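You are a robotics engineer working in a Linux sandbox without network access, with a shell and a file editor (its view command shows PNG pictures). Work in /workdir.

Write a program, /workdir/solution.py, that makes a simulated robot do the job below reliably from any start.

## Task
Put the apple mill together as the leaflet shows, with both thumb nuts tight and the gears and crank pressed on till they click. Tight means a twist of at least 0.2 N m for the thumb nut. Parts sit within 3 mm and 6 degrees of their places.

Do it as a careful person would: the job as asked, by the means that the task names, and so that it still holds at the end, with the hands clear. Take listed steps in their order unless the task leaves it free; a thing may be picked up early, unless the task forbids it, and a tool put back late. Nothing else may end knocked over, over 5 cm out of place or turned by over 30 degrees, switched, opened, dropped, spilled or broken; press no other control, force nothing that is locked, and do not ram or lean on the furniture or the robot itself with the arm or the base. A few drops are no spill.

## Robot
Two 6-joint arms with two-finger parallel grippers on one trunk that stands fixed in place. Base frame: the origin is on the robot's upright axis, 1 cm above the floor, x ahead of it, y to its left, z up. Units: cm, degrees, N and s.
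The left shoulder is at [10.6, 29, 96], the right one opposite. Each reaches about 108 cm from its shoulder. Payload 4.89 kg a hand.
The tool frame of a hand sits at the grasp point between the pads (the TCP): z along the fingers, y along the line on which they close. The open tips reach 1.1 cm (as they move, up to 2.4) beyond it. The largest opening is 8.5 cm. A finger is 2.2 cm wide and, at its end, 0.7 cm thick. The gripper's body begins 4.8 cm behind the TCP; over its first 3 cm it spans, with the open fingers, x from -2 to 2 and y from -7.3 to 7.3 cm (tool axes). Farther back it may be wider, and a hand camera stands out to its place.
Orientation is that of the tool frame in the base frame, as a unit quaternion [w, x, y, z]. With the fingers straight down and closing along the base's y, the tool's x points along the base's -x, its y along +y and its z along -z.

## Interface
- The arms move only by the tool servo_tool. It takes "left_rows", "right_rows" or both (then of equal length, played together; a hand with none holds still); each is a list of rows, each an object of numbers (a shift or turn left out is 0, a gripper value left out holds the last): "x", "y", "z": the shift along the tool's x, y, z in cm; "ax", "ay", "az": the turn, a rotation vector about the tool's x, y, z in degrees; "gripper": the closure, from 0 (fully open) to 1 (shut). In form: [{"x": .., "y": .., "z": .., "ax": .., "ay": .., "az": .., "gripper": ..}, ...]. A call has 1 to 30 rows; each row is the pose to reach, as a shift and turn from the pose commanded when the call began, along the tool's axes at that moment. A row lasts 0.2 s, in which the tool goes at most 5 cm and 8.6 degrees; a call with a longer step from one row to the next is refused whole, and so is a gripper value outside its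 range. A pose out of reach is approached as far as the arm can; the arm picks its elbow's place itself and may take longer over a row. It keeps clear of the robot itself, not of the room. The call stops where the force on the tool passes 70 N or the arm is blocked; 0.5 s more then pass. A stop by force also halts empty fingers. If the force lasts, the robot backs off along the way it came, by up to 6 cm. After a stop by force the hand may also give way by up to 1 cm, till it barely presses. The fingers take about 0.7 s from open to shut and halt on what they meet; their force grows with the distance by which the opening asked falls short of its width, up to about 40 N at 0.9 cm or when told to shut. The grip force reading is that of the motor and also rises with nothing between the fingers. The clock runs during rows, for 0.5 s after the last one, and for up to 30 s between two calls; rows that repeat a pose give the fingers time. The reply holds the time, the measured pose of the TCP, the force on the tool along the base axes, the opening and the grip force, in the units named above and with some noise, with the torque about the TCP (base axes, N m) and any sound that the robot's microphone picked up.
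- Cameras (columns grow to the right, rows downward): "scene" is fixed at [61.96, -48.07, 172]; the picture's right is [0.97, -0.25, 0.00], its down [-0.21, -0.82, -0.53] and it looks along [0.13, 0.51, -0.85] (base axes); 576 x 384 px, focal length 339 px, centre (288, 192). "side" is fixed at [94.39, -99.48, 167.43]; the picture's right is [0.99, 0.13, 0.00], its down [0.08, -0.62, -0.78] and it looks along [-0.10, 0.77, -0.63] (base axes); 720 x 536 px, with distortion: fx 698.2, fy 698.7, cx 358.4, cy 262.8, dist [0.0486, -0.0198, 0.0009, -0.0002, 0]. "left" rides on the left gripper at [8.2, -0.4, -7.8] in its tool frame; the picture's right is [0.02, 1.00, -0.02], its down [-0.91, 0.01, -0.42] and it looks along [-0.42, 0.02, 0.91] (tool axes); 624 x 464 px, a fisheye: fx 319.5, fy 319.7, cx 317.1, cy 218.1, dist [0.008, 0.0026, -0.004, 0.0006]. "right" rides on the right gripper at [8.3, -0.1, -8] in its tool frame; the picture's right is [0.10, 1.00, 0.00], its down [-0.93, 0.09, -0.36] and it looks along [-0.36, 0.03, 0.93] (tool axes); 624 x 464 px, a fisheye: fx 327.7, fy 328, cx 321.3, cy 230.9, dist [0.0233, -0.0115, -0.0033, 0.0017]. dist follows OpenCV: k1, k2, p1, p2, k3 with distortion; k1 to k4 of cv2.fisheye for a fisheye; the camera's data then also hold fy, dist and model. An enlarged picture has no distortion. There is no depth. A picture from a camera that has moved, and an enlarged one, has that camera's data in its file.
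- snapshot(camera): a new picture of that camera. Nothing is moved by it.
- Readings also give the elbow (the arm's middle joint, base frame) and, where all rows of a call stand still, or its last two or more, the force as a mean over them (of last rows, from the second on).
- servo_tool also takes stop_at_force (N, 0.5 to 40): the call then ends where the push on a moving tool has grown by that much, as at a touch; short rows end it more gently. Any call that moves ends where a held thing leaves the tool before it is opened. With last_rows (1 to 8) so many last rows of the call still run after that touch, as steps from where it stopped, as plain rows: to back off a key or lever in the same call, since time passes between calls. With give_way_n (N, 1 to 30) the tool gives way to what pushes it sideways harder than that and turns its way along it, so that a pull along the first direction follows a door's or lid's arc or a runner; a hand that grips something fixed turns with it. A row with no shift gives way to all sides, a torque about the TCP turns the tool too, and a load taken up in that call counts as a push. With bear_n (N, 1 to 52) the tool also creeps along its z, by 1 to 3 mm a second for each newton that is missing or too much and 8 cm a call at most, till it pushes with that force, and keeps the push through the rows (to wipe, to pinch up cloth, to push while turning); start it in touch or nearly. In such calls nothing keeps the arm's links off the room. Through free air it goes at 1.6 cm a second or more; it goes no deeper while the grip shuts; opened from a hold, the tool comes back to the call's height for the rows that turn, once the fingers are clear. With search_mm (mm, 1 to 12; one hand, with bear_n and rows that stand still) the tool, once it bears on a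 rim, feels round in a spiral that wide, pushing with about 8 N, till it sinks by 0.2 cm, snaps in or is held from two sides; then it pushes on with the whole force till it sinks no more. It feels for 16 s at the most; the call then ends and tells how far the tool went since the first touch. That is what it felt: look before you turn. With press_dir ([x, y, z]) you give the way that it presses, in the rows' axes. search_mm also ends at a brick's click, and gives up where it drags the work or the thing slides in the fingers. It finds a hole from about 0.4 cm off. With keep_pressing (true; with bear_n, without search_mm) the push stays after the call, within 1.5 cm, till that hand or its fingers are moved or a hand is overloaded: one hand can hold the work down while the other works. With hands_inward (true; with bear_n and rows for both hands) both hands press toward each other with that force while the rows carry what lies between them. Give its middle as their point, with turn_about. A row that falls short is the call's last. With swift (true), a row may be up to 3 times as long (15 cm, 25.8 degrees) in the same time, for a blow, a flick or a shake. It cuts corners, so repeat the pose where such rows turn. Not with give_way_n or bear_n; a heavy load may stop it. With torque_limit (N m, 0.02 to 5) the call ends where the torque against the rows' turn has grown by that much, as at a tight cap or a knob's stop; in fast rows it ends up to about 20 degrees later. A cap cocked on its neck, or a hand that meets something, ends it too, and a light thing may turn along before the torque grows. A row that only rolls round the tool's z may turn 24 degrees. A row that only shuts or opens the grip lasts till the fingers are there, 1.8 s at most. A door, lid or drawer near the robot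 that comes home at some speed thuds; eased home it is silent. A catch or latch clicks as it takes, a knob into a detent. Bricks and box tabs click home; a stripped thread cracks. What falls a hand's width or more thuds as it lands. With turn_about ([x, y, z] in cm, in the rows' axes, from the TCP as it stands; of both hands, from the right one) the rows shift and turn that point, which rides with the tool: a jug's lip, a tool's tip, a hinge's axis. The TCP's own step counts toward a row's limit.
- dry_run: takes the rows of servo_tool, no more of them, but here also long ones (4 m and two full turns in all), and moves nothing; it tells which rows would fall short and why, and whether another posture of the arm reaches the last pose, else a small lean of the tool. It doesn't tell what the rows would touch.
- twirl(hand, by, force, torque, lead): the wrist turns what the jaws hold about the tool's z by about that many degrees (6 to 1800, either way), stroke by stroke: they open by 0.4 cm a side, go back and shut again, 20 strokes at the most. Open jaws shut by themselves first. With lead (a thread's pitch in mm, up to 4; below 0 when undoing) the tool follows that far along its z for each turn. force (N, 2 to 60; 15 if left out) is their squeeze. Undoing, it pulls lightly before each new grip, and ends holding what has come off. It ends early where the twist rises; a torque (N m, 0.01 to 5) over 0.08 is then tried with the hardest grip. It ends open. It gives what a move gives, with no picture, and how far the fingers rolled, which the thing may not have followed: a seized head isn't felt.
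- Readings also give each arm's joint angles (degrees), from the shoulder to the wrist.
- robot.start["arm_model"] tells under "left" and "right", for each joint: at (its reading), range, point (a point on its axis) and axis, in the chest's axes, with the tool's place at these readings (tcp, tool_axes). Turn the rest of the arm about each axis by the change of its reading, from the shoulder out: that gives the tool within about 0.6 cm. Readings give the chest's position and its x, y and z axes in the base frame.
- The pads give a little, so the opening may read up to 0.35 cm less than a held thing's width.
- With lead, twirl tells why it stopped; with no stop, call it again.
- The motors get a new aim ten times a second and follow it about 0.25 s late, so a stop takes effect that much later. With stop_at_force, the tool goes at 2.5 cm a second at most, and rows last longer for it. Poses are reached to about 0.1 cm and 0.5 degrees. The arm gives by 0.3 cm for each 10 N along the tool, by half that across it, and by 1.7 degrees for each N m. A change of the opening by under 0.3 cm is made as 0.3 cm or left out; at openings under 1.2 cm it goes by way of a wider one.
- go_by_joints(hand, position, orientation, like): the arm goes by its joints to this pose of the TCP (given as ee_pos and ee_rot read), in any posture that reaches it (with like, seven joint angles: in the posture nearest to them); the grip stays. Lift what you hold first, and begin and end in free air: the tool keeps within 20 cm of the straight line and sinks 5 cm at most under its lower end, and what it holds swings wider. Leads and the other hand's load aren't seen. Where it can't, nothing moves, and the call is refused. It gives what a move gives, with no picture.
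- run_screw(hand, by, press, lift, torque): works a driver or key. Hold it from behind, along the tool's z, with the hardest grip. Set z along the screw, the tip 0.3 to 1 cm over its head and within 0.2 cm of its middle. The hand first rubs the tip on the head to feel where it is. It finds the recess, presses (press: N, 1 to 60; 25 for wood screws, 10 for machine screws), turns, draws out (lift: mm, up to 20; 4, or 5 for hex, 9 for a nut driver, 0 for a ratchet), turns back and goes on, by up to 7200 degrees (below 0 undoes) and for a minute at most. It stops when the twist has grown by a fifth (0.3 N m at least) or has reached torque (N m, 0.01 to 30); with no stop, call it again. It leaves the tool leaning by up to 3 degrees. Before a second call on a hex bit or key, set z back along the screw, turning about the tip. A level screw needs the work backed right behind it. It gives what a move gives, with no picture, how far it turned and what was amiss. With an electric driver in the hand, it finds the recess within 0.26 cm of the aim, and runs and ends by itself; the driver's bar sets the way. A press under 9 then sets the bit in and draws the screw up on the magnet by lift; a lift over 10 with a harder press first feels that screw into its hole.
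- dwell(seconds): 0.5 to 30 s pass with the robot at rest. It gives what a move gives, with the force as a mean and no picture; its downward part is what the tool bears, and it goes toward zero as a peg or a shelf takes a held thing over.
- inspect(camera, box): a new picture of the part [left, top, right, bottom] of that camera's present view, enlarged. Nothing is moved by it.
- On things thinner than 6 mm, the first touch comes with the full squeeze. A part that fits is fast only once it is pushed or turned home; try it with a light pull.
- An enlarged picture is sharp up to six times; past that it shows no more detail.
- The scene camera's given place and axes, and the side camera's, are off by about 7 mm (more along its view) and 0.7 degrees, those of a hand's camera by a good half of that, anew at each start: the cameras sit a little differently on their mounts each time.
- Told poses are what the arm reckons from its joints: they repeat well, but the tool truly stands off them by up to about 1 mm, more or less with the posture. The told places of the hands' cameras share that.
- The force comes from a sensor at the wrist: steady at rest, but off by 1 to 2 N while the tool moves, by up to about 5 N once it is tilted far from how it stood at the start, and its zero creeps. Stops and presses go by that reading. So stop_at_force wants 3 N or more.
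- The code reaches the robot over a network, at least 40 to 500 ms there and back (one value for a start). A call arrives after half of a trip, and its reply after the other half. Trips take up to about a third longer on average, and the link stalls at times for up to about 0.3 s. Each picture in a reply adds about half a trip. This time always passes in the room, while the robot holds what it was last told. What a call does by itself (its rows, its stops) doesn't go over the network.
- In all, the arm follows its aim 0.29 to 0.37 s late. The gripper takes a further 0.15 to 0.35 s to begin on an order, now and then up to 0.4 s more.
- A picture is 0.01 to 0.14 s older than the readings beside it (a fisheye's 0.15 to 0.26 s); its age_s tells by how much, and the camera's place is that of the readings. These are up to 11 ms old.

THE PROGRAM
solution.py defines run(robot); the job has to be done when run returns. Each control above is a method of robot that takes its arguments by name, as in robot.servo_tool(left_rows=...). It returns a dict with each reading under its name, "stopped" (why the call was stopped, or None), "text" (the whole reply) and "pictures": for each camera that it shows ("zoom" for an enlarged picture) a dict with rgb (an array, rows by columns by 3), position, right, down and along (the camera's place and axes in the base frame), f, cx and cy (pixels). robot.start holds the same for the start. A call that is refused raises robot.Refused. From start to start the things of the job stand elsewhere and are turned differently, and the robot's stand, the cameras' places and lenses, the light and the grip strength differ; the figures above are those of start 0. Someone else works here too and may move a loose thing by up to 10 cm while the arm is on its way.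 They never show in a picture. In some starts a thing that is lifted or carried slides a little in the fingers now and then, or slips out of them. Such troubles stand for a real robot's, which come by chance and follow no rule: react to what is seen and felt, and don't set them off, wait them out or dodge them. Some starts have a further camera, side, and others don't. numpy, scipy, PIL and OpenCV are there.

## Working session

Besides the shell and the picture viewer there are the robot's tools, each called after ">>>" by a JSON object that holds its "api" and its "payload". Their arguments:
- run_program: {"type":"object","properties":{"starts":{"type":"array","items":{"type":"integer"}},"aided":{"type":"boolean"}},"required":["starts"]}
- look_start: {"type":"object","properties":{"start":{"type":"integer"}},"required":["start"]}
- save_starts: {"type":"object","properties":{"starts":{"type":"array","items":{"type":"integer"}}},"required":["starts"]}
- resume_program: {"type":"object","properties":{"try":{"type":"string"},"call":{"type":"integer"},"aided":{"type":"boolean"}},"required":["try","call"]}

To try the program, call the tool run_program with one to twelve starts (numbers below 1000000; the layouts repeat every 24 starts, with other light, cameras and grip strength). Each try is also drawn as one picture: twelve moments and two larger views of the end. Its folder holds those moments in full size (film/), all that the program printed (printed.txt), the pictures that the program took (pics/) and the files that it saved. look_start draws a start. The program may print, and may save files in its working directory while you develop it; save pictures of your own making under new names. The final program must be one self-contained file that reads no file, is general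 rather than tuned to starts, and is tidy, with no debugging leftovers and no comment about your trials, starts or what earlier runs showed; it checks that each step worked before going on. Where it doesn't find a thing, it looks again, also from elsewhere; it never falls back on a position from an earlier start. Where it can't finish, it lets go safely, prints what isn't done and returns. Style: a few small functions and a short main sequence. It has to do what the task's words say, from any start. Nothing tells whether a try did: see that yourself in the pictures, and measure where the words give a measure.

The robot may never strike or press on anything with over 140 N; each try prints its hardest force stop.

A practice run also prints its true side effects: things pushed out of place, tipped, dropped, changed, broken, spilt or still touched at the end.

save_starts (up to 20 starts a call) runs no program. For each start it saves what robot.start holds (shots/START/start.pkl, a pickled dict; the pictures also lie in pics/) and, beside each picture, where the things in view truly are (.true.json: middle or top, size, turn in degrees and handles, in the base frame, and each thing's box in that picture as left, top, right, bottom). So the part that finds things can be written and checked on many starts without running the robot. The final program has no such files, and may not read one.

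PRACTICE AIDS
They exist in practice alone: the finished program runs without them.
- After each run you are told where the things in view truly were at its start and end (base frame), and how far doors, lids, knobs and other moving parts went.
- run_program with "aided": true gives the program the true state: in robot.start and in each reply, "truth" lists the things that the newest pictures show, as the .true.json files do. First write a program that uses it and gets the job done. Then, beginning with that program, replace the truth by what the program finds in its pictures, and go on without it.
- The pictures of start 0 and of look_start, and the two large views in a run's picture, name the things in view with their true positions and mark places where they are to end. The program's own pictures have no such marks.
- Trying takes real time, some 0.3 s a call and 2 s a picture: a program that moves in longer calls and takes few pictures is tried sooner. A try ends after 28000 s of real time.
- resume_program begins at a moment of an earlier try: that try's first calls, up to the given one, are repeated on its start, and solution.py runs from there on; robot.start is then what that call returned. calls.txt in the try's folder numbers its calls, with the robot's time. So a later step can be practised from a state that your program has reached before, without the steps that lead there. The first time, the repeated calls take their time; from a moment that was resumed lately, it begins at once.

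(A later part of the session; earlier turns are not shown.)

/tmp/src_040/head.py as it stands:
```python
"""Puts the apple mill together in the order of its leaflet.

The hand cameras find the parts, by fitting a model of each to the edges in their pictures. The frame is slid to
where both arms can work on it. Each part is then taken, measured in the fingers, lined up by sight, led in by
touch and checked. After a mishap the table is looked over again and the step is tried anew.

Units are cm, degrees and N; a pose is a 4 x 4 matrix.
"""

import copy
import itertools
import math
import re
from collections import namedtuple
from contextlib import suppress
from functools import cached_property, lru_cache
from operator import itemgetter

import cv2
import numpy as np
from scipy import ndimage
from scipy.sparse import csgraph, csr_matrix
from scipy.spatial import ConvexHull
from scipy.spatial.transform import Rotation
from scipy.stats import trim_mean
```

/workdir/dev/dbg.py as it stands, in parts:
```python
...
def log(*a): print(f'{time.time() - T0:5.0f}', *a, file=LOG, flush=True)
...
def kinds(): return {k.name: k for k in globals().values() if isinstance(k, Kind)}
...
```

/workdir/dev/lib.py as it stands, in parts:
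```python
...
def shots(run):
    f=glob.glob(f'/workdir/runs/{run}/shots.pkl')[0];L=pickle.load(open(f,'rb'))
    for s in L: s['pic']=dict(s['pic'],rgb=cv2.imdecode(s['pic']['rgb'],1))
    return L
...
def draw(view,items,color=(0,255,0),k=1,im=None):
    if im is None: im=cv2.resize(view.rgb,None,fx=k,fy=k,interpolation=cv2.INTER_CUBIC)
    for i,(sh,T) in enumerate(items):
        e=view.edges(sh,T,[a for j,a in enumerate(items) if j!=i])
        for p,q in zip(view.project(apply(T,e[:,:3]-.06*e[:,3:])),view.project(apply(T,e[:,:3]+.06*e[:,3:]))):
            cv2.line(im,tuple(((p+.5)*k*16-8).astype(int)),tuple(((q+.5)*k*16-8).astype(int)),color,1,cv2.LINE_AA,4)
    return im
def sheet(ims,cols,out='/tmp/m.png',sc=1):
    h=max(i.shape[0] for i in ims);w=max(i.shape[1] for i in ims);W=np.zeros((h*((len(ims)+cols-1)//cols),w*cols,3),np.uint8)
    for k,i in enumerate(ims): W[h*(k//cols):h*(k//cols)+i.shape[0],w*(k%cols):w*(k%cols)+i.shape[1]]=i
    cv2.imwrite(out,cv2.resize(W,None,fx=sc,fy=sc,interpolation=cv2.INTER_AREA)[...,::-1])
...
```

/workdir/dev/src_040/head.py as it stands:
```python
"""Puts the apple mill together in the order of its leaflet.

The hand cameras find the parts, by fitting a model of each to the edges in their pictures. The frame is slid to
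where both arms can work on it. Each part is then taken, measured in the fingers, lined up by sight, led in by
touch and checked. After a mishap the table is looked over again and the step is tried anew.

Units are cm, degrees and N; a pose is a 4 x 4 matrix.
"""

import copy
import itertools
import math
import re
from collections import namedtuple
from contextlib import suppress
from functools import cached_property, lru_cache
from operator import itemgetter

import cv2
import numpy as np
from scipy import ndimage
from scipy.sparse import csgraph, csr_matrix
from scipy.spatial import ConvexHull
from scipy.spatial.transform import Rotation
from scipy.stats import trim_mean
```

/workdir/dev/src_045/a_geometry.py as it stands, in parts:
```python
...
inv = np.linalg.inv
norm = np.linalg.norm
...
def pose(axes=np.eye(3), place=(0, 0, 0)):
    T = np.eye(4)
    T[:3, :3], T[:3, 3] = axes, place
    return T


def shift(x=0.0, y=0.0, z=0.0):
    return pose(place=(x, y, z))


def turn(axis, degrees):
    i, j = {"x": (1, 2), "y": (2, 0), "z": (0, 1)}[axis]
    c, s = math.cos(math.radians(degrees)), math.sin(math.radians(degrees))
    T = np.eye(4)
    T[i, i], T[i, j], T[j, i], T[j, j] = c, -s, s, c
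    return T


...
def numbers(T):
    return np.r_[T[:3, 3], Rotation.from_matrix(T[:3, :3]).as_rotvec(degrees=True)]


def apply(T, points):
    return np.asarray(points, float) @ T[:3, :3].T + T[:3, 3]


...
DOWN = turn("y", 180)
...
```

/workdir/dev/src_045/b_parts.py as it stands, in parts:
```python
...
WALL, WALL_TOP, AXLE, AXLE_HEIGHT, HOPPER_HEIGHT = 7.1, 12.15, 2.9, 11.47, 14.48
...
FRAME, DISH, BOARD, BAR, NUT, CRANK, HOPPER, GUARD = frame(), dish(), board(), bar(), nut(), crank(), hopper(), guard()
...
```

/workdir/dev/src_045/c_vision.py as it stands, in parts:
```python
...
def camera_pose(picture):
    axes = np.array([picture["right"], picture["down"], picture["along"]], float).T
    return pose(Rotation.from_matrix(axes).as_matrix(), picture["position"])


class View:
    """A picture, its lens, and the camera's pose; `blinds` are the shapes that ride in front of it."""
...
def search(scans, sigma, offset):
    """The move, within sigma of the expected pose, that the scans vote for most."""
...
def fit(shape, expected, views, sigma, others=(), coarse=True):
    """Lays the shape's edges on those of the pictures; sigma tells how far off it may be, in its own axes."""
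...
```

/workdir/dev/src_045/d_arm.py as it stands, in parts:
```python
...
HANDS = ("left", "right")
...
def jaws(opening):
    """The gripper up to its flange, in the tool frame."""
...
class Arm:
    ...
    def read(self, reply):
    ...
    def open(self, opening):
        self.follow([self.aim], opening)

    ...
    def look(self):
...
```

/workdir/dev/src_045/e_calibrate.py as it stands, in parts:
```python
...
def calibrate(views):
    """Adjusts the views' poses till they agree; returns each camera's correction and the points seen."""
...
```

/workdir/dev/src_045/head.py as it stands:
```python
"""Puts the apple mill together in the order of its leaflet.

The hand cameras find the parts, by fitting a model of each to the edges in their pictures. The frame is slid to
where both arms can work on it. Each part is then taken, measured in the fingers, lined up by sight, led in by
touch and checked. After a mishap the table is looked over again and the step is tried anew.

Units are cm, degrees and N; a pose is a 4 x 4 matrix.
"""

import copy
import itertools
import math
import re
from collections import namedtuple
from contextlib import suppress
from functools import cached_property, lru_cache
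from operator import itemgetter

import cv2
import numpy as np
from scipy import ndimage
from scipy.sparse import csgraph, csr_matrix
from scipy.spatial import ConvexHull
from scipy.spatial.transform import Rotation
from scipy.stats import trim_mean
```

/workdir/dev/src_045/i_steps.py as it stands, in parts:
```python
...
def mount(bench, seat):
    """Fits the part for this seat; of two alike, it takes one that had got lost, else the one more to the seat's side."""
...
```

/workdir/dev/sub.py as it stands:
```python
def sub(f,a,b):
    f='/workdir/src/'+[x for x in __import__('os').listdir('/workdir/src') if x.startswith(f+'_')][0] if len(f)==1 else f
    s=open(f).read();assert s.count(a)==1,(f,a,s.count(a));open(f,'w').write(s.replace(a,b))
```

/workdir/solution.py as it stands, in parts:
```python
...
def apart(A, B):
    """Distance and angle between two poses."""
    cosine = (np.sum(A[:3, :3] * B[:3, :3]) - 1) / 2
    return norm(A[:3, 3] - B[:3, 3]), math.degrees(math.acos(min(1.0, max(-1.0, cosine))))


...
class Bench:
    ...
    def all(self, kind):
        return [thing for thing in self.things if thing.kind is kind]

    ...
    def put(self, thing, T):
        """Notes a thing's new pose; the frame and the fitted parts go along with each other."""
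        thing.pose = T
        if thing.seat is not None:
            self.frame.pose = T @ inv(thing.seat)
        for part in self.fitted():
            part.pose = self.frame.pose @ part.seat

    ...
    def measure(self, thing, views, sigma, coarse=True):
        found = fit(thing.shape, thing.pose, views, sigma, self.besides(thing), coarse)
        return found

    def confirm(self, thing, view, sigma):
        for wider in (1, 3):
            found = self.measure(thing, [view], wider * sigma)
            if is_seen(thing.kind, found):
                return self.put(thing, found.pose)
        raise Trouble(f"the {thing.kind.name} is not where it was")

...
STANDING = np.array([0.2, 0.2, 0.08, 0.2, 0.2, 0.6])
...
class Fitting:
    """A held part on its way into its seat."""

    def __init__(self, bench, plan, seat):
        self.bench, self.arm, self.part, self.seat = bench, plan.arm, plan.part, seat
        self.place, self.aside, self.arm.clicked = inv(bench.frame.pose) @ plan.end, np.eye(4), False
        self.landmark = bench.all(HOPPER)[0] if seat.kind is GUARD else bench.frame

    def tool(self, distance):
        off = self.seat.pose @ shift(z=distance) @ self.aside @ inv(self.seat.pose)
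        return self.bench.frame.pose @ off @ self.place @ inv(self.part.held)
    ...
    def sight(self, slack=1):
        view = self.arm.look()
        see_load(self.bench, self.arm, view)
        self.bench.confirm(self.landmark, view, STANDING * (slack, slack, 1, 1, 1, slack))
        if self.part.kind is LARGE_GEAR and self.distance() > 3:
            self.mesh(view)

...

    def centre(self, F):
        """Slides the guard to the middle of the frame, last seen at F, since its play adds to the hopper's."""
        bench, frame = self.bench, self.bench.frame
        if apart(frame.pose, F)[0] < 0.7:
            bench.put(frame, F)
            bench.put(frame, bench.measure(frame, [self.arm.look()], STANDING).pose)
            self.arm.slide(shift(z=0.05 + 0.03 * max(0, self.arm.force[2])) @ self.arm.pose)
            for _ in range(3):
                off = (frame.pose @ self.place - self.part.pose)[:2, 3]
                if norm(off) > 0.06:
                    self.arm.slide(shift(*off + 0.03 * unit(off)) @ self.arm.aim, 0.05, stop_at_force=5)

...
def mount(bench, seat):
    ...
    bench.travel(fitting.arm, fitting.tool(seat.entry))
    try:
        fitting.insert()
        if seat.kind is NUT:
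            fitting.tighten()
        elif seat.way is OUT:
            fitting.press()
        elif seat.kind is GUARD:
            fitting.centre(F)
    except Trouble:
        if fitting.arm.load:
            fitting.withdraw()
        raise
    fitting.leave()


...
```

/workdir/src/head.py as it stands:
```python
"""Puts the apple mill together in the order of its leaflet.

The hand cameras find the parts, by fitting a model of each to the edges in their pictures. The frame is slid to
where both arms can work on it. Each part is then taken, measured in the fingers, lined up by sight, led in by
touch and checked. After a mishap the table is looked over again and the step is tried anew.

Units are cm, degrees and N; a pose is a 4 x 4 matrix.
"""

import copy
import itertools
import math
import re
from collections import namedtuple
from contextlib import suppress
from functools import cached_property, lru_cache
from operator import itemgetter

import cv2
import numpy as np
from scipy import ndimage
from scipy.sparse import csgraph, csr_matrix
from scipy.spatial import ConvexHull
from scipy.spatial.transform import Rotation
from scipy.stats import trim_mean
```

```bash
cd /workdir; cat dev/frompics.py; sed -n 1,170p src/c_vision.py; cat runs/045_start168/pics/527_left.json; ls dev
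```

```text
# bench_from(run, first, count): the survey of a final-build run, redone from its saved pictures
exec(open('/workdir/dev/lib.py').read())
import json
def pics_of(run):
    d=glob.glob(f'/workdir/runs/{run}*')[0];return [f for f in sorted(glob.glob(d+'/pics/*.png')) if f.endswith(('left.png','right.png'))][4:]
def bench_from(run,first=0,count=14):
    start=int(run.split('start')[1]);S=pickle.load(open(f'/workdir/shots/{start}/start.pkl','rb'))
    b=Bench.__new__(Bench);b.arms=[FakeArm(s) for s in HANDS];b.things,b.lost,b.reserved=[],[],[];b.table=b.tabletop=b.frame=b.handled=None
    for a in b.arms:
        w,x,y,z=S[a.side+'_ee_rot'];a.mount=inv(pose(Rotation.from_quat([x,y,z,w]).as_matrix(),S[a.side+'_ee_pos']))@camera_pose(S['pictures'][a.side]);a.housing=housing(a.mount);a.mounts=[numbers(a.mount)];a.correction=np.eye(4)
    def tour():
        V=[]
        for f in pics_of(run)[first:][:count]:
            p=json.load(open(f[:-3]+'json'));p['rgb']=cv2.imread(f)[...,::-1].copy();a=b.arms['right' in f[-12:]]
            V.append(View(p,a.correction,[(jaws(8.5),inv(a.mount@a.correction))],a.side))
        return V
    b.tour=tour;b.survey();del b.tour
    return b
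if __name__=='__main__':
    for run in sys.argv[1:]:
        b=bench_from(run);pickle.dump(STATES[0],open(f'/workdir/dev/state_{run}.pkl','wb'));print(run,len(b.things),flush=True)
# ---------------------------------------------------------------- fitting shapes to pictures

def camera_pose(picture):
    axes = np.array([picture["right"], picture["down"], picture["along"]], float).T
    return pose(Rotation.from_matrix(axes).as_matrix(), picture["position"])


class View:
    """A picture, its lens, and the camera's pose; `blinds` are the shapes that ride in front of it."""

    def __init__(self, picture, correction=np.eye(4), blinds=(), hand=None):
        self.told, self.hand, self.blinds = camera_pose(picture), hand, blinds
        self.pose = self.told @ correction
        self.rgb = np.asarray(picture["rgb"])
        self.size = np.array(self.rgb.shape[1::-1])
        self.f = np.array([picture["f"], picture.get("fy", picture["f"])])
        self.centre = np.array([picture["cx"], picture["cy"]]) - 0.5
        self.model, self.dist = picture.get("model"), picture.get("dist")
        self.unclaimed = np.ones(self.rgb.shape[:2], np.uint8)

    @cached_property
    def image(self):
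        """Smoothed, on a scale on which an edge is about as strong in shade as in light."""
        return np.log(cv2.GaussianBlur(np.float32(self.rgb), (0, 0), 0.7) + 40)

    def project(self, points, field=1.6):
        """Pixels of points in the base frame; those outside the lens's field land far off."""
        p = (np.asarray(points, float) - self.pose[:3, 3]) @ self.pose[:3, :3]
        xy = p[:, :2] / np.maximum(p[:, 2:], 1e-3)
        r = norm(xy, axis=1, keepdims=True) + 1e-9
        if self.model == "fisheye":
            t = np.arctan(r)
            xy = xy / r * t * np.polyval([*self.dist[::-1], 1], t * t)
        return np.where(r < field, xy * self.f + self.centre, -1e4)

    def rays(self, pixels):
        """Directions of pixels of the fisheye, in the camera's axes."""
        xy = cv2.fisheye.undistortPoints(((pixels - self.centre) / self.f)[None], np.eye(3), np.float64(self.dist))[0]
        return unit(np.c_[xy, np.ones(len(xy))])

    def holds(self, points, mask, rim=4):
        """Which points lie in the picture, and on the mask."""
        pixels = self.project(points)
        columns, rows = np.clip(pixels + 0.5, 0, self.size - 1).astype(int).T
        return ((pixels > rim) & (pixels < self.size - 1 - rim)).all(1) & (mask[rows, columns] > 0)

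    @cached_property
    def mask(self):
        """Where the gripper doesn't block the view."""
        mask = np.ones(self.size[::-1], np.uint8)
        for shape, T in self.blinds:
            for solid in shape.solids:
                pixels = self.project(apply(self.pose @ T, np.vstack(solid[:2])), np.inf)
                cv2.fillConvexPoly(mask, cv2.convexHull(np.int32(pixels)), 0)
        return mask

    def clear(self, points):
        """Which far points lie in the picture and beside the gripper."""
        return self.holds(points, self.mask)

    def sees(self, points, things):
        """Which points lie in the picture with none of the (shape, pose) things in front."""
        seen = self.holds(points, self.unclaimed)
        eye = self.pose[:3, 3]
        for shape, T in [*things, *((shape, self.pose @ T) for shape, T in self.blinds)]:
            rays, middle = unit(points - eye), apply(T, shape.middle) - eye
            near = seen & (norm(np.cross(rays, middle), axis=1) < shape.radius)
            if near.any():
                seen[near] = ~shape.hides(apply(inv(T), points[near]), apply(inv(T), eye))
        return seen

    def edges(self, shape, T, others=()):
        """The shape's visible edge samples, in its own frame."""
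        edges = shape.edges(apply(inv(T), self.pose[:3, 3]))
        points = apply(T, edges[:, :3])
        across = norm(np.cross(unit(points - self.pose[:3, 3]), edges[:, 3:] @ T[:3, :3].T), axis=1)
        return edges[self.sees(points, [(shape, T), *others]) & (across > 0.3)]

    def claim(self, shape, T, others):
        """Marks the edges of a thing that was found, so that they don't count for another."""
        edges = self.edges(shape, T, others)
        ends = [self.project(apply(T, edges[:, :3] + s * shape.step / 2 * edges[:, 3:]), np.inf) for s in SIDES]
        cv2.polylines(self.unclaimed, list(np.int32(np.stack(ends, 1).round())), False, 0, 2)


class Scan:
    """The picture's edge strength along a short line across each of a shape's edge samples."""

    def __init__(self, view, edges, T, sigma=None, reach=6):
        points = edges[:, :3]
        self.pixels = view.project(apply(T, points))
        along = unit(view.project(apply(T, points + 0.01 * edges[:, 3:])) - self.pixels)
        self.normals = np.c_[-along[:, 1], along[:, 0]]
        moved = [view.project(apply(T @ motion(v), points)) - self.pixels for v in np.eye(6) * 0.01]
        self.slopes = np.clip(np.einsum("kni,ni->nk", moved, self.normals) / 0.01, -500, 500)
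        if sigma is not None:
            reach = int(np.clip(2.5 * np.percentile(norm(self.slopes * sigma, axis=1), 90), reach, 90))
        self.reach = reach
        lines = self.pixels[:, None] + np.arange(-reach - 1, reach + 2)[:, None] * self.normals[:, None]
        strips = [cv2.remap(view.image, np.float32(lines + k * along[:, None]), None, cv2.INTER_LINEAR,
                            borderMode=cv2.BORDER_REPLICATE) for k in (-2, -1, 0, 1, 2)]
        mean, ends = sum(strips) / 5, (strips[4] + strips[3] - strips[1] - strips[0])[:, 1:-1] / 6
        self.strength = np.maximum(norm(mean[:, 2:] - mean[:, :-2], axis=2) / 2 - norm(ends, axis=2), 0)
        self.peaks = (self.strength >= ndimage.maximum_filter1d(self.strength, 5, axis=1)) \
            * self.strength ** 2 / (self.strength ** 2 + 0.04 ** 2)
        self.peaks[:, [0, -1]] = 0

    def nearest(self, width):
        """Offset (pixels) and quality (0 to 1) of the best edge near each sample."""
        offsets = np.arange(-self.reach, self.reach + 1)
        best = np.clip((self.peaks * np.exp(-0.5 * (offsets / width) ** 2)).argmax(1), 1, 2 * self.reach - 1)
        rows = np.arange(len(best))
        a, b, c = (self.strength[rows, best + k] for k in (-1, 0, 1))
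        return offsets[best] + np.clip((c - a) / (2 * (2 * b - a - c) + 1e-6), -0.5, 0.5), self.peaks[rows, best]

    def support(self):
        offsets, quality = self.nearest(1.5)
        return quality * np.exp(-0.5 * (offsets / 1.2) ** 2)

    def votes(self, moves, blur):
        """How well each of many small moves of the shape lays its edges on the picture's."""
        width = max(1.0, float(np.median(norm(self.slopes * blur, axis=1))))
        spread = ndimage.grey_dilation(self.peaks, size=(1, 2 * round(width / 2) + 1))
        spread = np.pad(ndimage.gaussian_filter1d(spread, width * 0.7, axis=1), ((0, 0), (1, 1)))
        rows = np.arange(0, len(spread), len(spread) // 250 + 1)
        columns = np.clip((moves @ self.slopes[rows].T + self.reach + 1.5).astype(int), 0, 2 * self.reach + 2)
        return spread[rows, columns].mean(1) * len(spread)


# A fitted pose, the share of its edges that the pictures bear out, their number, and the weight of the fit.
Fit = namedtuple("Fit", "pose score count weight")


def search(scans, sigma, offset):
    """The move, within sigma of the expected pose, that the scans vote for most."""
    random = np.random.default_rng(0)
    total = sum(len(scan.pixels) for scan in scans)
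    moves = random.normal(size=(1500, 6)) * sigma
    moves[0] = 0
    for share in (0.3, 0.15, 0.07):
        votes = sum(scan.votes(moves, sigma * share) for scan in scans) / total
        best = moves[np.argsort(0.004 * (((moves + offset) / sigma) ** 2).sum(1) - votes)[:30]]
        moves = np.vstack([best, np.repeat(best, 25, 0) + random.normal(size=(750, 6)) * sigma * share * 0.7])
    return best[0]


def fit(shape, expected, views, sigma, others=(), coarse=True):
    """Lays the shape's edges on those of the pictures; sigma tells how far off it may be, in its own axes."""
    sigma, T, weight = np.array(sigma, float), expected, np.zeros((6, 6))

    def visible():
        return [(view, edges) for view in views for edges in [view.edges(shape, T, others)] if len(edges) > 5]

    for share in (1.0, 0.3) if coarse else ():
        scans = [Scan(view, edges, T, sigma * share) for view, edges in visible()]
        if scans:
            T = T @ motion(search(scans, sigma * share, numbers(inv(expected) @ T) * share))
    seen = visible()
    if not seen:
        return Fit(expected, 0.0, 0, weight)
    for width in (3.0, 2.0, 1.5, 1.2, 1.0, 1.0):
        weight, pull = np.zeros((6, 6)), -numbers(inv(expected) @ T) / sigma ** 2
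        for view, edges in seen:
            scan = Scan(view, edges, T)
            offsets, quality = scan.nearest(width)
            weighted = scan.slopes.T * quality / (1 + (offsets / width) ** 2) ** 2 * 0.3
            weight, pull = weight + weighted @ scan.slopes, pull + weighted @ offsets
        T = T @ motion(np.linalg.solve(weight + np.diag(sigma ** -2), pull))
    support = np.concatenate([Scan(view, edges, T).support() for view, edges in seen])
    return Fit(T, float(support.mean()), len(support), weight)
{"position": [65.69, 2.02, 105.97], "right": [-0.2715, 0.9619, -0.0315], "down": [0.8617, 0.2575, 0.437], "along": [0.4285, 0.0914, -0.8988], "f": 341.1, "cx": 311.6, "cy": 232.9, "fy": 341.4, "dist": [0.0003, 0.002, -0.0044, 0.0008], "model": "fisheye", "age_s": 0.162}ba.py
br.sh
ctx.sh
dbg.py
drop.py
drop2.py
exp_small.py
fails.py
find_test.py
frompics.py
gripcheck.py
inhand.py
inhand2.py
inhand3.py
judge.py
lasttruth.py
leaf_1.pkl
leaf_10.pkl
leaf_3.pkl
leaf_4.pkl
leaf_7.pkl
leaf_8.pkl
leaflet.png
lg.sh
lib.py
m1.py
m2.py
m3.py
notwirl.py
only_frame.py
perch_test.py
plan_test.py
pm.py
poses.pkl
pp.sh
probe.py
pt.sh
reachmap.py
resume.py
run_a.py
run_b.py
run_survey.py
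see.py
skew.py
slip.py
slips.py
solution_045.py
src_040
src_045
state_040_start12.pkl
state_040_start13.pkl
state_040_start14.pkl
state_040_start15.pkl
state_040_start16.pkl
state_040_start17.pkl
sub.py
surveys.py
sv.py
sv_opt.py
tables.pkl
topple.py
tr.py
tv.py
wrap.py
x_lib.py
```

```bash
cd /workdir; for d in runs/03[0-9]_* runs/04[0-3]_*; do f=$d/log.txt; [ -f $f ] && grep -q "off centre" $f && { echo -n "$(basename $d) "; grep -E "fit mill frame|fit frame|off centre" $f | grep -B1 -m1 "off centre" | sed 's/  */ /g' | cut -d' ' -f3- | tr '\n' ' '; echo; }; done; cat dev/lib.py | head -40; cat dev/lasttruth.py; sed -n 1,57p src/e_calibrate.py
```

```text
032_start56 fit frame 0.42 13 [ 0. 0.03 0. 0. 0. -0.01] off centre [-0.35 -0.15] 
033_start58 fit frame 0.59 9 [ 0. -0.05 0. 0. -0. -0.03] off centre [0.18 0.1 ] 
033_start72 fit frame 0.88 42 [ 0.05 -0.03 0. 0. 0. -0.03] off centre [-0.11 0.07] 
033_start73 fit frame 0.65 9 [ 0.08 0.1 0.01 0. 0.01 -0.24] off centre [-0.04 -0.09] 
033_start76 fit frame 0.0 0 [ 0. 0. 0. -0. -0. 0.] off centre [0.01 0.1 ] 
033_start79 fit frame 0.0 0 [-0. 0. 0. -0. -0. 0.] off centre [ 0.02 -0.06] 
035_start104 fit frame 0.5 45 [-0.08 -0. -0. -0. -0. 0.04] off centre [-0.27 -0.07] 
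035_start83 fit frame 0.0 0 [ 0. 0. 0. 0. -0. 0.] off centre [-0.03 0.13] 
036_start120 fit frame 0.9 39 [ 0.01 -0.02 0. -0. -0. 0.11] off centre [0.02 0.11] 
036_start121 fit frame 0.46 69 [-0.57 0.01 -0.01 0.01 -0.14 -0.13] off centre [-0.35 0.01] 
036_start123 fit frame 0.0 0 [ 0. 0. 0. -0. -0. -0.] off centre [-0.26 0.02] 
036_start124 fit frame 0.0 0 [ 0. 0. 0. -0. 0. 0.] off centre [-0.09 -0. ] 
036_start125 fit frame 0.68 78 [-0.03 -0.02 -0.01 0.05 -0.02 0.07] off centre [-0.08 0.23] 
037_start126 fit frame 0.69 7 [-0. -0.01 0. 0. -0. -0.01] off centre [-0.07 0.09] 
037_start127 fit frame 0.0 0 [-0. 0. 0. 0. 0. 0.] off centre [0.35 0.16] 
037_start128 fit frame 0.0 0 [ 0. 0. 0. -0. -0. -0.] off centre [-0.32 -0.14] 
037_start130 fit frame 0.64 104 [ 0.08 0. -0.01 0. 0.02 0.19] off centre [ 0.03 -0.03] 
037_start131 fit frame 0.0 0 [ 0. -0. 0. -0. 0. -0.] off centre [-0.07 0.03] 
037_start146 fit frame 0.6 45 [-0.04 -0.06 -0. -0. 0.01 -0.16] off centre [ 0.05 -0.02] 
039_start144 fit frame 0.54 7 [-0. 0.02 0. -0. 0. -0.01] off centre [-0.04 0.28] 
039_start145 fit frame 0.9 45 [-0.01 0.12 -0.01 0.01 -0.01 -0.02] off centre [-0.02 0.13] 
039_start147 fit frame 0.96 42 [-0.02 -0. -0. -0. 0. 0. ] off centre [-0.13 0.08] 
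039_start149 fit frame 0.58 16 [-0.01 0.03 -0. -0. -0. 0.08] off centre [ 0.05 -0.1 ] 
039_start150 fit frame 0.0 0 [0. 0. 0. 0. 0. 0.] off centre [0.04 0.01] 
042_start36 fit frame 0.5 6 [ 0.01 0.01 -0. -0. 0. 0.03] off centre [0.07 0.16] 
042_start39 fit frame 0.0 0 [ 0. 0. 0. -0. 0. -0.] off centre [-0.21 0.16] 
042_start40 fit frame 0.0 0 [ 0. 0. 0. -0. -0. 0.] off centre [-0.01 0.05] 
import glob,os,pickle,sys,time
_cwd=os.getcwd();os.makedirs('/tmp/w',exist_ok=True);os.chdir('/tmp/w')
for _f in ['/workdir/src/head.py','/workdir/dev/dbg.py']+sorted(glob.glob('/workdir/src/?_*.py')): exec(compile(open(_f).read(),_f,'exec'))
os.chdir(_cwd)
def shots(run):
    f=glob.glob(f'/workdir/runs/{run}/shots.pkl')[0];L=pickle.load(open(f,'rb'))
    for s in L: s['pic']=dict(s['pic'],rgb=cv2.imdecode(s['pic']['rgb'],1))
    return L
def view_of(s,correction=None):
    c=s['correction'] if correction is None else correction
    return View(s['pic'],c,[(jaws(round(s['opening'],1)),inv(s['mount']@c))],s['side'])
def draw(view,items,color=(0,255,0),k=1,im=None):
    if im is None: im=cv2.resize(view.rgb,None,fx=k,fy=k,interpolation=cv2.INTER_CUBIC)
    for i,(sh,T) in enumerate(items):
        e=view.edges(sh,T,[a for j,a in enumerate(items) if j!=i])
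        for p,q in zip(view.project(apply(T,e[:,:3]-.06*e[:,3:])),view.project(apply(T,e[:,:3]+.06*e[:,3:]))):
            cv2.line(im,tuple(((p+.5)*k*16-8).astype(int)),tuple(((q+.5)*k*16-8).astype(int)),color,1,cv2.LINE_AA,4)
    return im
def sheet(ims,cols,out='/tmp/m.png',sc=1):
    h=max(i.shape[0] for i in ims);w=max(i.shape[1] for i in ims);W=np.zeros((h*((len(ims)+cols-1)//cols),w*cols,3),np.uint8)
    for k,i in enumerate(ims): W[h*(k//cols):h*(k//cols)+i.shape[0],w*(k%cols):w*(k%cols)+i.shape[1]]=i
    cv2.imwrite(out,cv2.resize(W,None,fx=sc,fy=sc,interpolation=cv2.INTER_AREA)[...,::-1])
sys.path.insert(0,'/workdir/dev')
from tr import truth
class FakeArm:
    def __init__(s,side):
        s.side=side;s.pose=s.aim=mirrored(side,PARKED);s.joints=posture(side,s.pose);s.opening=8.5;s.load=None
        s.mount=pose(Rotation.from_matrix(np.array([[.0,1,0],[-.91,.0,-.42],[-.42,.0,.91]]).T).as_matrix(),(8.3,-.1,-8));s.housing=housing(s.mount)
def fake_bench(start):
    if start%24>=12:
        b=Bench.__new__(Bench);b.arms=[FakeArm(s) for s in HANDS];b.handled=None;restore(b,pickle.load(open(glob.glob(f'/workdir/dev/state_*_start{start%24}.pkl')[0],'rb')))
        if b.tabletop[0,0]<0: b.tabletop=b.tabletop@turn('z',180)
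        return b
    b=Bench.__new__(Bench);b.arms=[FakeArm(s) for s in HANDS];K=kinds();TR=truth(start);b.things=[]
    b.table=[t['foot_top_z'][0] for t in TR if t['name']=='mill frame'][0]
    for t in TR:
        k=K[t['name'].replace('mill ','')];st=k.stances[0]
        if k is CRANK: st=k.stances[2] if t['foot_top_z'][1]-t['foot_top_z'][0]>4 else k.stances[0]
        T=turn('z',t['yaw'])@st;m=apply(T,k.shape.middle);b.things.append(Thing(k,shift(t['centre'][0]-m[0],t['centre'][1]-m[1],b.table)@T))
    b.frame=b.all(FRAME)[0];c=b.all(CRANK)[0]
import sys,glob,pickle
for d in sorted(sum((glob.glob(f'/workdir/runs/{a}*') for a in sys.argv[1:]),[])):
    L=pickle.load(open(d+'/shots.pkl','rb'));tr=sorted(L[-1]['truth'] or [],key=lambda t:t['name']!='mill frame')
    if tr and tr[0]['name']=='mill frame': print(d.split('/')[-1]+': '+'; '.join(f"{t['name']} middle {t['centre']}, turned {t['yaw']}" for t in tr))
# ---------------------------------------------------------------- calibrating the hand cameras

def features(view):
    grey = cv2.createCLAHE(3.0, (4, 4)).apply(cv2.cvtColor(view.rgb, cv2.COLOR_RGB2GRAY))
    spots, codes = cv2.SIFT_create(1500, contrastThreshold=0.02).detectAndCompute(grey, None)
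    return view.rays(np.array([spot.pt for spot in spots]) - 0.25), np.sqrt(codes / codes.sum(1, keepdims=True))


def crossing(A, B, a, b):
    """For rays a and b of cameras A and B: by how many degrees they miss, where they meet, and how squarely."""
    a, b = np.einsum("...ij,...j->...i", A[..., :3, :3], a), np.einsum("...ij,...j->...i", B[..., :3, :3], b)
    base, normal = B[..., :3, 3] - A[..., :3, 3], np.cross(a, b)
    sine = norm(normal, axis=1) + 1e-9
    along_a, along_b = ((np.cross(base, ray) * normal).sum(1) / sine ** 2 for ray in (b, a))
    miss = np.degrees((normal * base).sum(1) / sine / np.hypot(along_a, along_b))
    return miss, A[..., :3, 3] + along_a[:, None] * a, sine * (np.minimum(along_a, along_b) > 18)


def shared_rays(views):
    """The features that two views share: the numbers of both views, and the rays in each."""
    found, matches = [features(view) for view in views], []
    for i, j in itertools.combinations(range(len(views)), 2):
        likeness = found[i][1] @ found[j][1].T
        second, best = 1 - np.partition(likeness, -2, axis=1)[:, -2:].T
        a, b = found[i][0], found[j][0][likeness.argmax(1)]
        miss, _, sine = crossing(views[i].told, views[j].told, a, b)
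        good = (best < 0.62 * second) & (abs(miss) < 1.8) & (sine > 0.08)
        matches.append((np.full(good.sum(), i), np.full(good.sum(), j), a[good], b[good]))
    return [np.concatenate(column) for column in zip(*matches)]


def calibrate(views):
    """Adjusts the views' poses till they agree; returns each camera's correction and the points seen."""
    i, j, a, b = shared_rays(views)
    hands = np.array([view.hand for view in views])
    prior = np.kron(inv(0.4 ** 2 * (hands[:, None] == hands) + 0.035 ** 2 * np.eye(len(views))), np.eye(6))
    errors, rows = np.zeros((len(views), 6)), np.arange(len(i))
    for width in (1.0, 0.7, 0.5, 0.35, 0.25, 0.18, 0.12, 0.1, 0.1, 0.1):
        poses = np.array([view.told @ motion(error) for view, error in zip(views, errors)])
        miss, points, sine = crossing(poses[i], poses[j], a, b)
        slopes = np.zeros((len(i), len(views), 6))
        for k, step in enumerate(map(motion, np.eye(6) * 0.01)):
            slopes[rows, i, k] = (crossing(poses[i] @ step, poses[j], a, b)[0] - miss) / 0.01
            slopes[rows, j, k] = (crossing(poses[i], poses[j] @ step, a, b)[0] - miss) / 0.01
        slopes = slopes.reshape(len(i), -1)
        weighted = slopes.T / (width ** 2 + miss ** 2) / (1 + (miss / width) ** 2)
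        errors -= np.linalg.solve(weighted @ slopes + prior, weighted @ miss + prior @ errors.ravel()).reshape(-1, 6)
    for view, error in zip(views, errors):
        view.pose = view.told @ motion(error)
    log('calibration', len(i), (abs(miss) < 0.1).sum(), np.bincount(np.r_[i, j][np.tile(abs(miss) < 0.1, 2)]), [(errors[hands == h].mean(0), errors[hands == h].std(0)) for h in HANDS])  #dbg
    return {hand: motion(errors[hands == hand].mean(0)) for hand in HANDS}, points[(abs(miss) < 0.1) & (sine > 0.25)]


def commonest(values, width):
    """The value round which most of the values gather."""
    middle = values[(abs(values[:, None] - values) < width).sum(1).argmax()]
    return float(np.median(values[abs(values - middle) < 2 * width]))
```

>>> {"api": "save_starts", "payload": {"starts": [156,172,168,178,158,177]}}

```text
shots/156: start.pkl, pics/000_scene.true.json, pics/000_right.true.json, pics/000_left.true.json, pics/000_side.true.json
shots/172: start.pkl, pics/000_scene.true.json, pics/000_right.true.json, pics/000_left.true.json, pics/000_side.true.json
shots/168: start.pkl, pics/000_scene.true.json, pics/000_right.true.json, pics/000_left.true.json, pics/000_side.true.json
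shots/178: start.pkl, pics/000_scene.true.json, pics/000_right.true.json, pics/000_left.true.json, pics/000_side.true.json
shots/158: start.pkl, pics/000_scene.true.json, pics/000_right.true.json, pics/000_left.true.json, pics/000_side.true.json
shots/177: start.pkl, pics/000_scene.true.json, pics/000_right.true.json, pics/000_left.true.json, pics/000_side.true.json
```

```bash
cd /workdir; cat > dev/centre1.py <<'EOF'
# errors of the ways to reckon the frame's middle for the guard, from the logs of aided runs
exec(open('/workdir/dev/lib.py').read())
def true_centre(tr):
    g=lambda n:[np.array(t['centre'][:2]) for t in tr if t['name']==n]
    c=[np.mean(g(n),0) for n in('scraper board','bearing bar','thumb nut') if len(g(n))==2]
    for t in tr:
        if t['name']=='mill frame': c.append(np.array(t['centre'][:2])+(turn('z',t['yaw'])[:2,1]*1.25))
    return np.mean(c,0) if c else None
R=[]
for d in sorted(glob.glob('/workdir/runs/03*')+glob.glob('/workdir/runs/04[0-3]*')):
    if not os.path.exists(d+'/log.txt') or 'off centre' not in open(d+'/log.txt').read(): continue
    S=pickle.load(open(d+'/shots.pkl','rb'));Fs=pickle.load(open(d+'/states.pkl','rb'))['fits']
    if not S[-1]['truth']: continue
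    ic=max(i for i,f in enumerate(Fs) if f['name']=='frame')
    ih=[i for i in range(1,ic) if Fs[i]['name']=='hopper' and Fs[i-1]['name']=='frame' and Fs[i]['shot']==Fs[i-1]['shot']]
    if not ih: continue
    ih=ih[-1];FA,HA=Fs[ih-1]['pose'],Fs[ih]['pose']
    HB=next(f for f in Fs[ih+1:] if f['name']=='hopper')
    c=true_centre(S[Fs[ih]['shot']]['truth']);hop=[np.array(t['centre'][:2]) for t in S[Fs[ih]['shot']]['truth'] if t['name']=='hopper'][0]
    sc=S[Fs[ic]['shot']];G=[f for f in Fs[:ic] if f['name']=='finger guard'][-1]['pose'];gt=[np.array(t['centre'][:2]) for t in sc['truth'] if t['name']=='finger guard'][0]
    ge=apply(G,GUARD.shape.middle)[:2]-gt
    rim=np.array([0,0,8.5]);offA=(apply(HA,rim)-FA[:3,3])[:2]
    ce=true_centre(S[-1]['truth']);gend=[np.array(t['centre'][:2]) for t in S[-1]['truth'] if t['name']=='finger guard'][0]
    e=[Fs[ic]['pose'][:2,3]-c-ge,FA[:2,3]-c-ge,HB['pose'][:2,3]-c-ge,HB['pose'][:2,3]-offA-c-ge,gt-c,hop-c,ge,FA[:2,3]-c,gend-(c if ce is None else ce)]
    e.append((e[1]+e[2])/2)
    R.append(norm(e,axis=1));print(os.path.basename(d),S[Fs[ih]['shot']]['side'][0],sc['side'][0],R[-1])
print('now, FA, HB, HB-off, no centring, hopper true off, guard in-hand err, FA err, end, mean(FA,HB)');print(np.sqrt((np.array(R)**2).mean(0)),np.max(R,0))
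EOF
python3 dev/centre1.py
```

```text
033_start58 l l [0.06 0.1  0.07 0.09 0.15 0.01 0.04 0.12 0.1  0.09]
033_start72 r l [0.08 0.09 0.09 0.01 0.2  0.1  0.08 0.01 0.04 0.04]
033_start73 r l [0.2  0.18 0.2  0.13 0.17 0.07 0.17 0.08 0.22 0.17]
033_start76 l l [0.3  0.3  0.42 0.28 0.16 0.14 0.29 0.02 0.22 0.36]
033_start79 l r [0.08 0.08 0.06 0.08 0.02 0.02 0.02 0.09 0.13 0.07]
035_start104 r l [0.08 0.12 0.03 0.14 0.39 0.12 0.13 0.03 0.21 0.07]
035_start83 r l [0.09 0.09 0.09 0.06 0.09 0.09 0.09 0.   0.17 0.09]
036_start120 l l [0.04 0.05 0.05 0.06 0.17 0.06 0.08 0.1  0.06 0.05]
036_start121 r l [0.58 0.02 0.11 0.04 0.18 0.12 0.07 0.05 0.27 0.05]
036_start123 l l [0.12 0.12 0.06 0.14 0.28 0.12 0.07 0.06 0.13 0.05]
036_start124 l l [0.14 0.14 0.03 0.15 0.07 0.07 0.09 0.08 0.13 0.08]
036_start125 r l [0.06 0.06 0.09 0.11 0.22 0.1  0.01 0.05 0.13 0.07]
037_start126 r l [0.07 0.06 0.14 0.01 0.14 0.14 0.13 0.07 0.14 0.09]
037_start127 l l [0.03 0.03 0.11 0.02 0.3  0.12 0.02 0.04 0.12 0.06]
037_start128 r l [0.38 0.38 0.03 0.17 0.14 0.14 0.16 0.23 0.17 0.19]
037_start130 l l [0.28 0.21 0.25 0.23 0.08 0.03 0.2  0.03 0.08 0.23]
037_start131 r l [0.09 0.09 0.09 0.09 0.06 0.04 0.06 0.08 0.1  0.09]
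037_start146 r l [0.13 0.17 0.09 0.13 0.11 0.16 0.11 0.1  0.1  0.09]
039_start144 r l [0.07 0.07 0.1  0.06 0.08 0.12 0.1  0.07 0.15 0.08]
039_start145 r l [0.07 0.06 0.06 0.04 0.1  0.06 0.05 0.03 0.17 0.03]
039_start147 l l [0.1  0.1  0.06 0.14 0.19 0.13 0.09 0.11 0.05 0.05]
039_start149 r l [0.1  0.1  0.08 0.05 0.18 0.04 0.14 0.06 0.21 0.09]
039_start150 r l [0.1  0.1  0.03 0.05 0.03 0.03 0.12 0.03 0.12 0.06]
042_start36 l l [0.06 0.07 0.07 0.05 0.02 0.12 0.03 0.07 0.15 0.05]
042_start39 r l [0.17 0.17 0.03 0.13 0.16 0.16 0.15 0.12 0.08 0.1 ]
042_start40 r l [0.05 0.05 0.06 0.01 0.07 0.08 0.07 0.03 0.06 0.05]
now, FA, HB, HB-off, no centring, hopper true off, guard in-hand err, FA err, end, mean(FA,HB)
[0.18 0.14 0.13 0.12 0.17 0.1  0.12 0.08 0.15 0.12] [0.58 0.38 0.42 0.28 0.39 0.16 0.29 0.23 0.27 0.36]
```

```bash
cd /workdir; cat > dev/centre2.py <<'EOF'
exec(open('/workdir/dev/lib.py').read())
import json
run='045_start168';d='/workdir/runs/'+run
S=pickle.load(open('/workdir/shots/168/start.pkl','rb'));mount={}
for s in HANDS:
    w,x,y,z=S[s+'_ee_rot'];mount[s]=inv(pose(Rotation.from_quat([x,y,z,w]).as_matrix(),S[s+'_ee_pos']))@camera_pose(S['pictures'][s])
def V(f,opening,cor=None):
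    p=json.load(open(f[:-3]+'json'));p['rgb']=cv2.imread(f)[...,::-1].copy();s='right' if 'right' in f[-12:] else 'left';c=np.eye(4) if cor is None else cor[s]
    return View(p,c,[(jaws(opening),inv(mount[s]@c))],s)
P=[f for f in sorted(glob.glob(d+'/pics/*.png')) if f.endswith(('left.png','right.png'))][4:]
cor,pts=calibrate([V(f,8.5) for f in P[:14]]);print({s:numbers(cor[s]) for s in HANDS})
st=pickle.load(open('/workdir/runs/042_start36/states.pkl','rb'))['states'];st=st[max(st)];K=kinds()
seats_=[(K[n],seat) for n,T,seat,g in st['things'] if seat is not None]
F=shift(73.33,4.55,73.0)@turn('z',-160)
oth=lambda F,*no:[(k.shape,F@s) for k,s in seats_ if k not in no]
A=V(d+'/pics/502_right.png',2.0,cor);fa=fit(FRAME.shape,F,[A],STANDING*(3,3,1,1,1,3),oth(F,GUARD));print('frame, hopper leave view',fa.pose[:3,3],fa.score,fa.count)
H=fa.pose@shift(z=HOPPER_HEIGHT)
for n in (512,514,518,520,522,526):
    B=V(d+f'/pics/{n}_left.png',2.4,cor);G=B.told@inv(mount['left'])@shift(z=2.95)@DOWN
    h=fit(HOPPER.shape,H,[B],STANDING*(2,2,1,1,1,2),oth(F,GUARD,HOPPER)+[(GUARD.shape,G)]);print(n,'hopper',h.pose[:3,3],round(h.score,2),h.count,'tool',(B.told@inv(mount['left']))[:3,3])
C=V(d+'/pics/527_left.png',2.4,cor);fc=fit(FRAME.shape,fa.pose,[C],STANDING,oth(fa.pose));print('frame, centre view',fc.pose[:3,3],fc.score,fc.count)
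sheet([draw(A,[(FRAME.shape,fa.pose)]+oth(fa.pose,GUARD)),draw(C,[(FRAME.shape,fc.pose)]+oth(fa.pose))],2)
EOF
python3 dev/centre2.py
```

```text
{'left': array([ 0.22,  0.05, -0.25, -0.05, -0.27, -0.33]), 'right': array([ 0.27,  0.25, -0.33, -0.16, -0.01,  0.01])}
frame, hopper leave view [73.28  4.46 73.02] 0.7746387624285817 292
512 hopper [73.26  4.61 87.59] 0.71 379 tool [ 73.29   4.65 102.18]
514 hopper [73.29  4.6  87.61] 0.74 332 tool [73.34  4.63 99.38]
518 hopper [73.17  4.56 87.59] 0.71 318 tool [73.37  4.53 98.28]
520 hopper [73.24  4.57 87.59] 0.7 357 tool [ 73.37   4.54 102.12]
522 hopper [73.23  4.57 87.59] 0.76 334 tool [73.33  4.61 99.34]
526 hopper [73.17  4.43 87.6 ] 0.77 319 tool [73.27  4.41 97.66]
frame, centre view [72.88  4.33 73.03] 0.8523472236365914 44
```

```bash
cd /workdir; python3 - <<'EOF'
s=open('dev/centre1.py').read()
s=s.replace("ge=apply(G,GUARD.shape.middle)[:2]-gt","""off=np.array(re.search(r'off centre \\[(.*?)\\]',open(d+'/log.txt').read().rsplit('fit frame',1)[1])[1].split(),float);ge=Fs[ic]['pose'][:2,3]-off-gt
    HC=[f for f in Fs[:ic] if f['name']=='hopper'][-1]['pose'];up=Fs[ic]['pose'][:2,2]*21.7;ge=ge+up""")
s=s.replace("e.append((e[1]+e[2])/2)","e[0]=e[0]+up;e[1]=e[1]+FA[:2,2]*21.7;e[2]=e[2]+HB['pose'][:2,2]*7.2;e[3]=e[2]-offA+FA[:2,2]*23;e.append((e[1]+e[2])/2)")
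open('dev/centre1.py','w').write(s)
EOF
python3 dev/centre1.py
```

```text
033_start58 l l [0.08 0.09 0.09 0.1  0.15 0.01 0.04 0.12 0.1  0.09]
033_start72 r l [0.07 0.12 0.17 0.09 0.2  0.1  0.05 0.01 0.04 0.11]
033_start73 r l [0.17 0.19 0.15 0.09 0.17 0.07 0.09 0.08 0.22 0.11]
033_start76 l l [0.15 0.15 0.23 0.16 0.16 0.14 0.09 0.02 0.22 0.18]
033_start79 l r [0.06 0.06 0.02 0.04 0.02 0.02 0.05 0.09 0.13 0.03]
035_start104 r l [0.24 0.24 0.1  0.27 0.39 0.12 0.09 0.03 0.21 0.16]
035_start83 r l [0.22 0.22 0.08 0.19 0.09 0.09 0.04 0.   0.17 0.15]
036_start120 l l [0.06 0.05 0.08 0.06 0.17 0.06 0.04 0.1  0.06 0.04]
036_start121 r l [0.52 0.11 0.22 0.16 0.18 0.12 0.11 0.05 0.27 0.16]
036_start123 l l [0.13 0.13 0.12 0.2  0.28 0.12 0.06 0.06 0.13 0.12]
036_start124 l l [0.04 0.04 0.05 0.01 0.07 0.07 0.06 0.08 0.13 0.02]
036_start125 r l [0.19 0.23 0.12 0.25 0.22 0.1  0.02 0.05 0.13 0.17]
037_start126 r l [0.24 0.25 0.2  0.29 0.14 0.14 0.11 0.07 0.14 0.22]
037_start127 l l [0.09 0.09 0.04 0.1  0.3  0.12 0.13 0.04 0.12 0.06]
037_start128 r l [0.21 0.21 0.11 0.12 0.14 0.14 0.13 0.23 0.17 0.09]
037_start130 l l [0.11 0.05 0.06 0.08 0.08 0.03 0.03 0.03 0.08 0.03]
037_start131 r l [0.02 0.02 0.03 0.03 0.06 0.04 0.   0.08 0.1  0.03]
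037_start146 r l [0.06 0.07 0.11 0.09 0.11 0.16 0.09 0.1  0.1  0.07]
039_start144 r l [0.21 0.23 0.14 0.25 0.08 0.12 0.09 0.07 0.15 0.18]
039_start145 r l [0.2  0.09 0.11 0.21 0.1  0.06 0.03 0.03 0.17 0.1 ]
039_start147 l l [0.04 0.03 0.08 0.03 0.19 0.13 0.1  0.11 0.05 0.04]
039_start149 r l [0.16 0.15 0.08 0.11 0.18 0.04 0.12 0.06 0.21 0.12]
039_start150 r l [0.04 0.04 0.04 0.13 0.03 0.03 0.1  0.03 0.12 0.03]
042_start36 l l [0.19 0.19 0.18 0.25 0.02 0.12 0.06 0.07 0.15 0.18]
042_start39 r l [0.13 0.13 0.06 0.23 0.16 0.16 0.1  0.12 0.08 0.08]
042_start40 r l [0.12 0.12 0.03 0.17 0.07 0.08 0.07 0.03 0.06 0.07]
now, FA, HB, HB-off, no centring, hopper true off, guard in-hand err, FA err, end, mean(FA,HB)
[0.18 0.15 0.12 0.16 0.17 0.1  0.08 0.08 0.15 0.12] [0.52 0.25 0.23 0.29 0.39 0.16 0.13 0.23 0.27 0.22]
```

```bash
cd /workdir; python3 - <<'EOF'
s=open('dev/centre1.py').read()
s=s.replace("    R.append(norm(e,axis=1));print(os.path.basename(d),S[Fs[ih]['shot']]['side'][0],sc['side'][0],R[-1])",
"""    fz=[apply(FA,np.array([0,0,z]))[:2]-c-ge for z in (0,7.15,12)];hb=e[2];h0=HB['pose'][:2,3]-c-ge
    e=[e[0],*fz,hb,h0,(fz[0]+hb)/2,(fz[1]+hb)/2,(fz[0]+h0)/2];R.append(norm(e,axis=1))""")
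s=s.replace("now, FA, HB, HB-off, no centring, hopper true off, guard in-hand err, FA err, end, mean(FA,HB)","now, F z0, F z7, F z12, HB rim, HB foot, mean(F0,HB), mean(F7,HB), mean(F0,HB foot)")
open('dev/centre3.py','w').write(s)
EOF
python3 dev/centre3.py; cat dev/resume.py; cat dev/sub.py
```

```text
now, F z0, F z7, F z12, HB rim, HB foot, mean(F0,HB), mean(F7,HB), mean(F0,HB foot)
[0.18 0.11 0.1  0.11 0.12 0.1  0.08 0.09 0.09] [0.52 0.35 0.3  0.27 0.23 0.21 0.16 0.16 0.15]
import traceback
def run(robot):
    try:
        b = resumed(robot)
        for seat in itertools.islice(seats(b), FROM or len(b.fitted()), None): mount(b, seat)
        clear_hands(b)
    except Exception: log(traceback.format_exc()); print(traceback.format_exc()[-600:])
    dump()
def sub(f,a,b):
    f='/workdir/src/'+[x for x in __import__('os').listdir('/workdir/src') if x.startswith(f+'_')][0] if len(f)==1 else f
    s=open(f).read();assert s.count(a)==1,(f,a,s.count(a));open(f,'w').write(s.replace(a,b))
```

```bash
cd /workdir; python3 - <<'EOF'
exec(open('dev/sub.py').read())
sub('i','''    """A held part on its way into its seat."""
''','''    """A held part on its way into its seat; `middles` are the places where the mill was seen, first to last."""
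''')
sub('i','''        self.landmark = bench.all(HOPPER)[0] if seat.kind is GUARD else bench.frame
''','''        self.landmark = bench.all(HOPPER)[0] if seat.kind is GUARD else bench.frame
        self.middles = [bench.frame.pose[:2, 3]]
''')
sub('i','''        self.bench.confirm(self.landmark, view, STANDING * (slack, slack, 1, 1, 1, slack))
''','''        self.bench.confirm(self.landmark, view, STANDING * (slack, slack, 1, 1, 1, slack))
        self.middles.append(self.landmark.pose[:2, 3])
''')
sub('i','''    def centre(self, F):
        """Slides the guard to the middle of the frame, last seen at F, since its play adds to the hopper's."""
        bench, frame = self.bench, self.bench.frame
        if apart(frame.pose, F)[0] < 0.7:
            bench.put(frame, F)
            bench.put(frame, bench.measure(frame, [self.arm.look()], STANDING).pose)
''','''    def centre(self):
        """Slides the guard to the mill's middle, as seen before they touched, since its play adds to the hopper's."""
        of_frame, of_hopper = self.middles[:2]
        middle = of_hopper + np.clip((of_frame - of_hopper) / 2, -0.1, 0.1)
        if norm(self.middles[-1] - middle) < 0.7:
''')
sub('i','''                off = (frame.pose @ self.place - self.part.pose)[:2, 3]
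''','''                off = middle - self.part.pose[:2, 3]
''')
sub('i','fitting.centre(F)','fitting.centre()')
EOF
python3 build.py final; diff dev/solution_045.py solution.py; grep -n "load.pose" src/d_arm.py; python3 -c "import solution"; rm -rf __pycache__; md5sum solution.py
```

```text
2071 lines
1805c1805
<     """A held part on its way into its seat."""
---
>     """A held part on its way into its seat; `middles` are the places where the mill was seen, first to last."""
1810a1811
>         self.middles = [bench.frame.pose[:2, 3]]
1825a1827
>         self.middles.append(self.landmark.pose[:2, 3])
1923,1928c1925,1929
<     def centre(self, F):
<         """Slides the guard to the middle of the frame, last seen at F, since its play adds to the hopper's."""
<         bench, frame = self.bench, self.bench.frame
<         if apart(frame.pose, F)[0] < 0.7:
<             bench.put(frame, F)
<             bench.put(frame, bench.measure(frame, [self.arm.look()], STANDING).pose)
---
>     def centre(self):
>         """Slides the guard to the mill's middle, as seen before they touched, since its play adds to the hopper's."""
>         of_frame, of_hopper = self.middles[:2]
>         middle = of_hopper + np.clip((of_frame - of_hopper) / 2, -0.1, 0.1)
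>         if norm(self.middles[-1] - middle) < 0.7:
1931c1932
<                 off = (frame.pose @ self.place - self.part.pose)[:2, 3]
---
>                 off = middle - self.part.pose[:2, 3]
1976c1977
<             fitting.centre(F)
---
>             fitting.centre()
144:            self.load.pose = self.pose @ self.load.held
8e9fea4b646cf02ff93d36d9ce594bc0  solution.py
```

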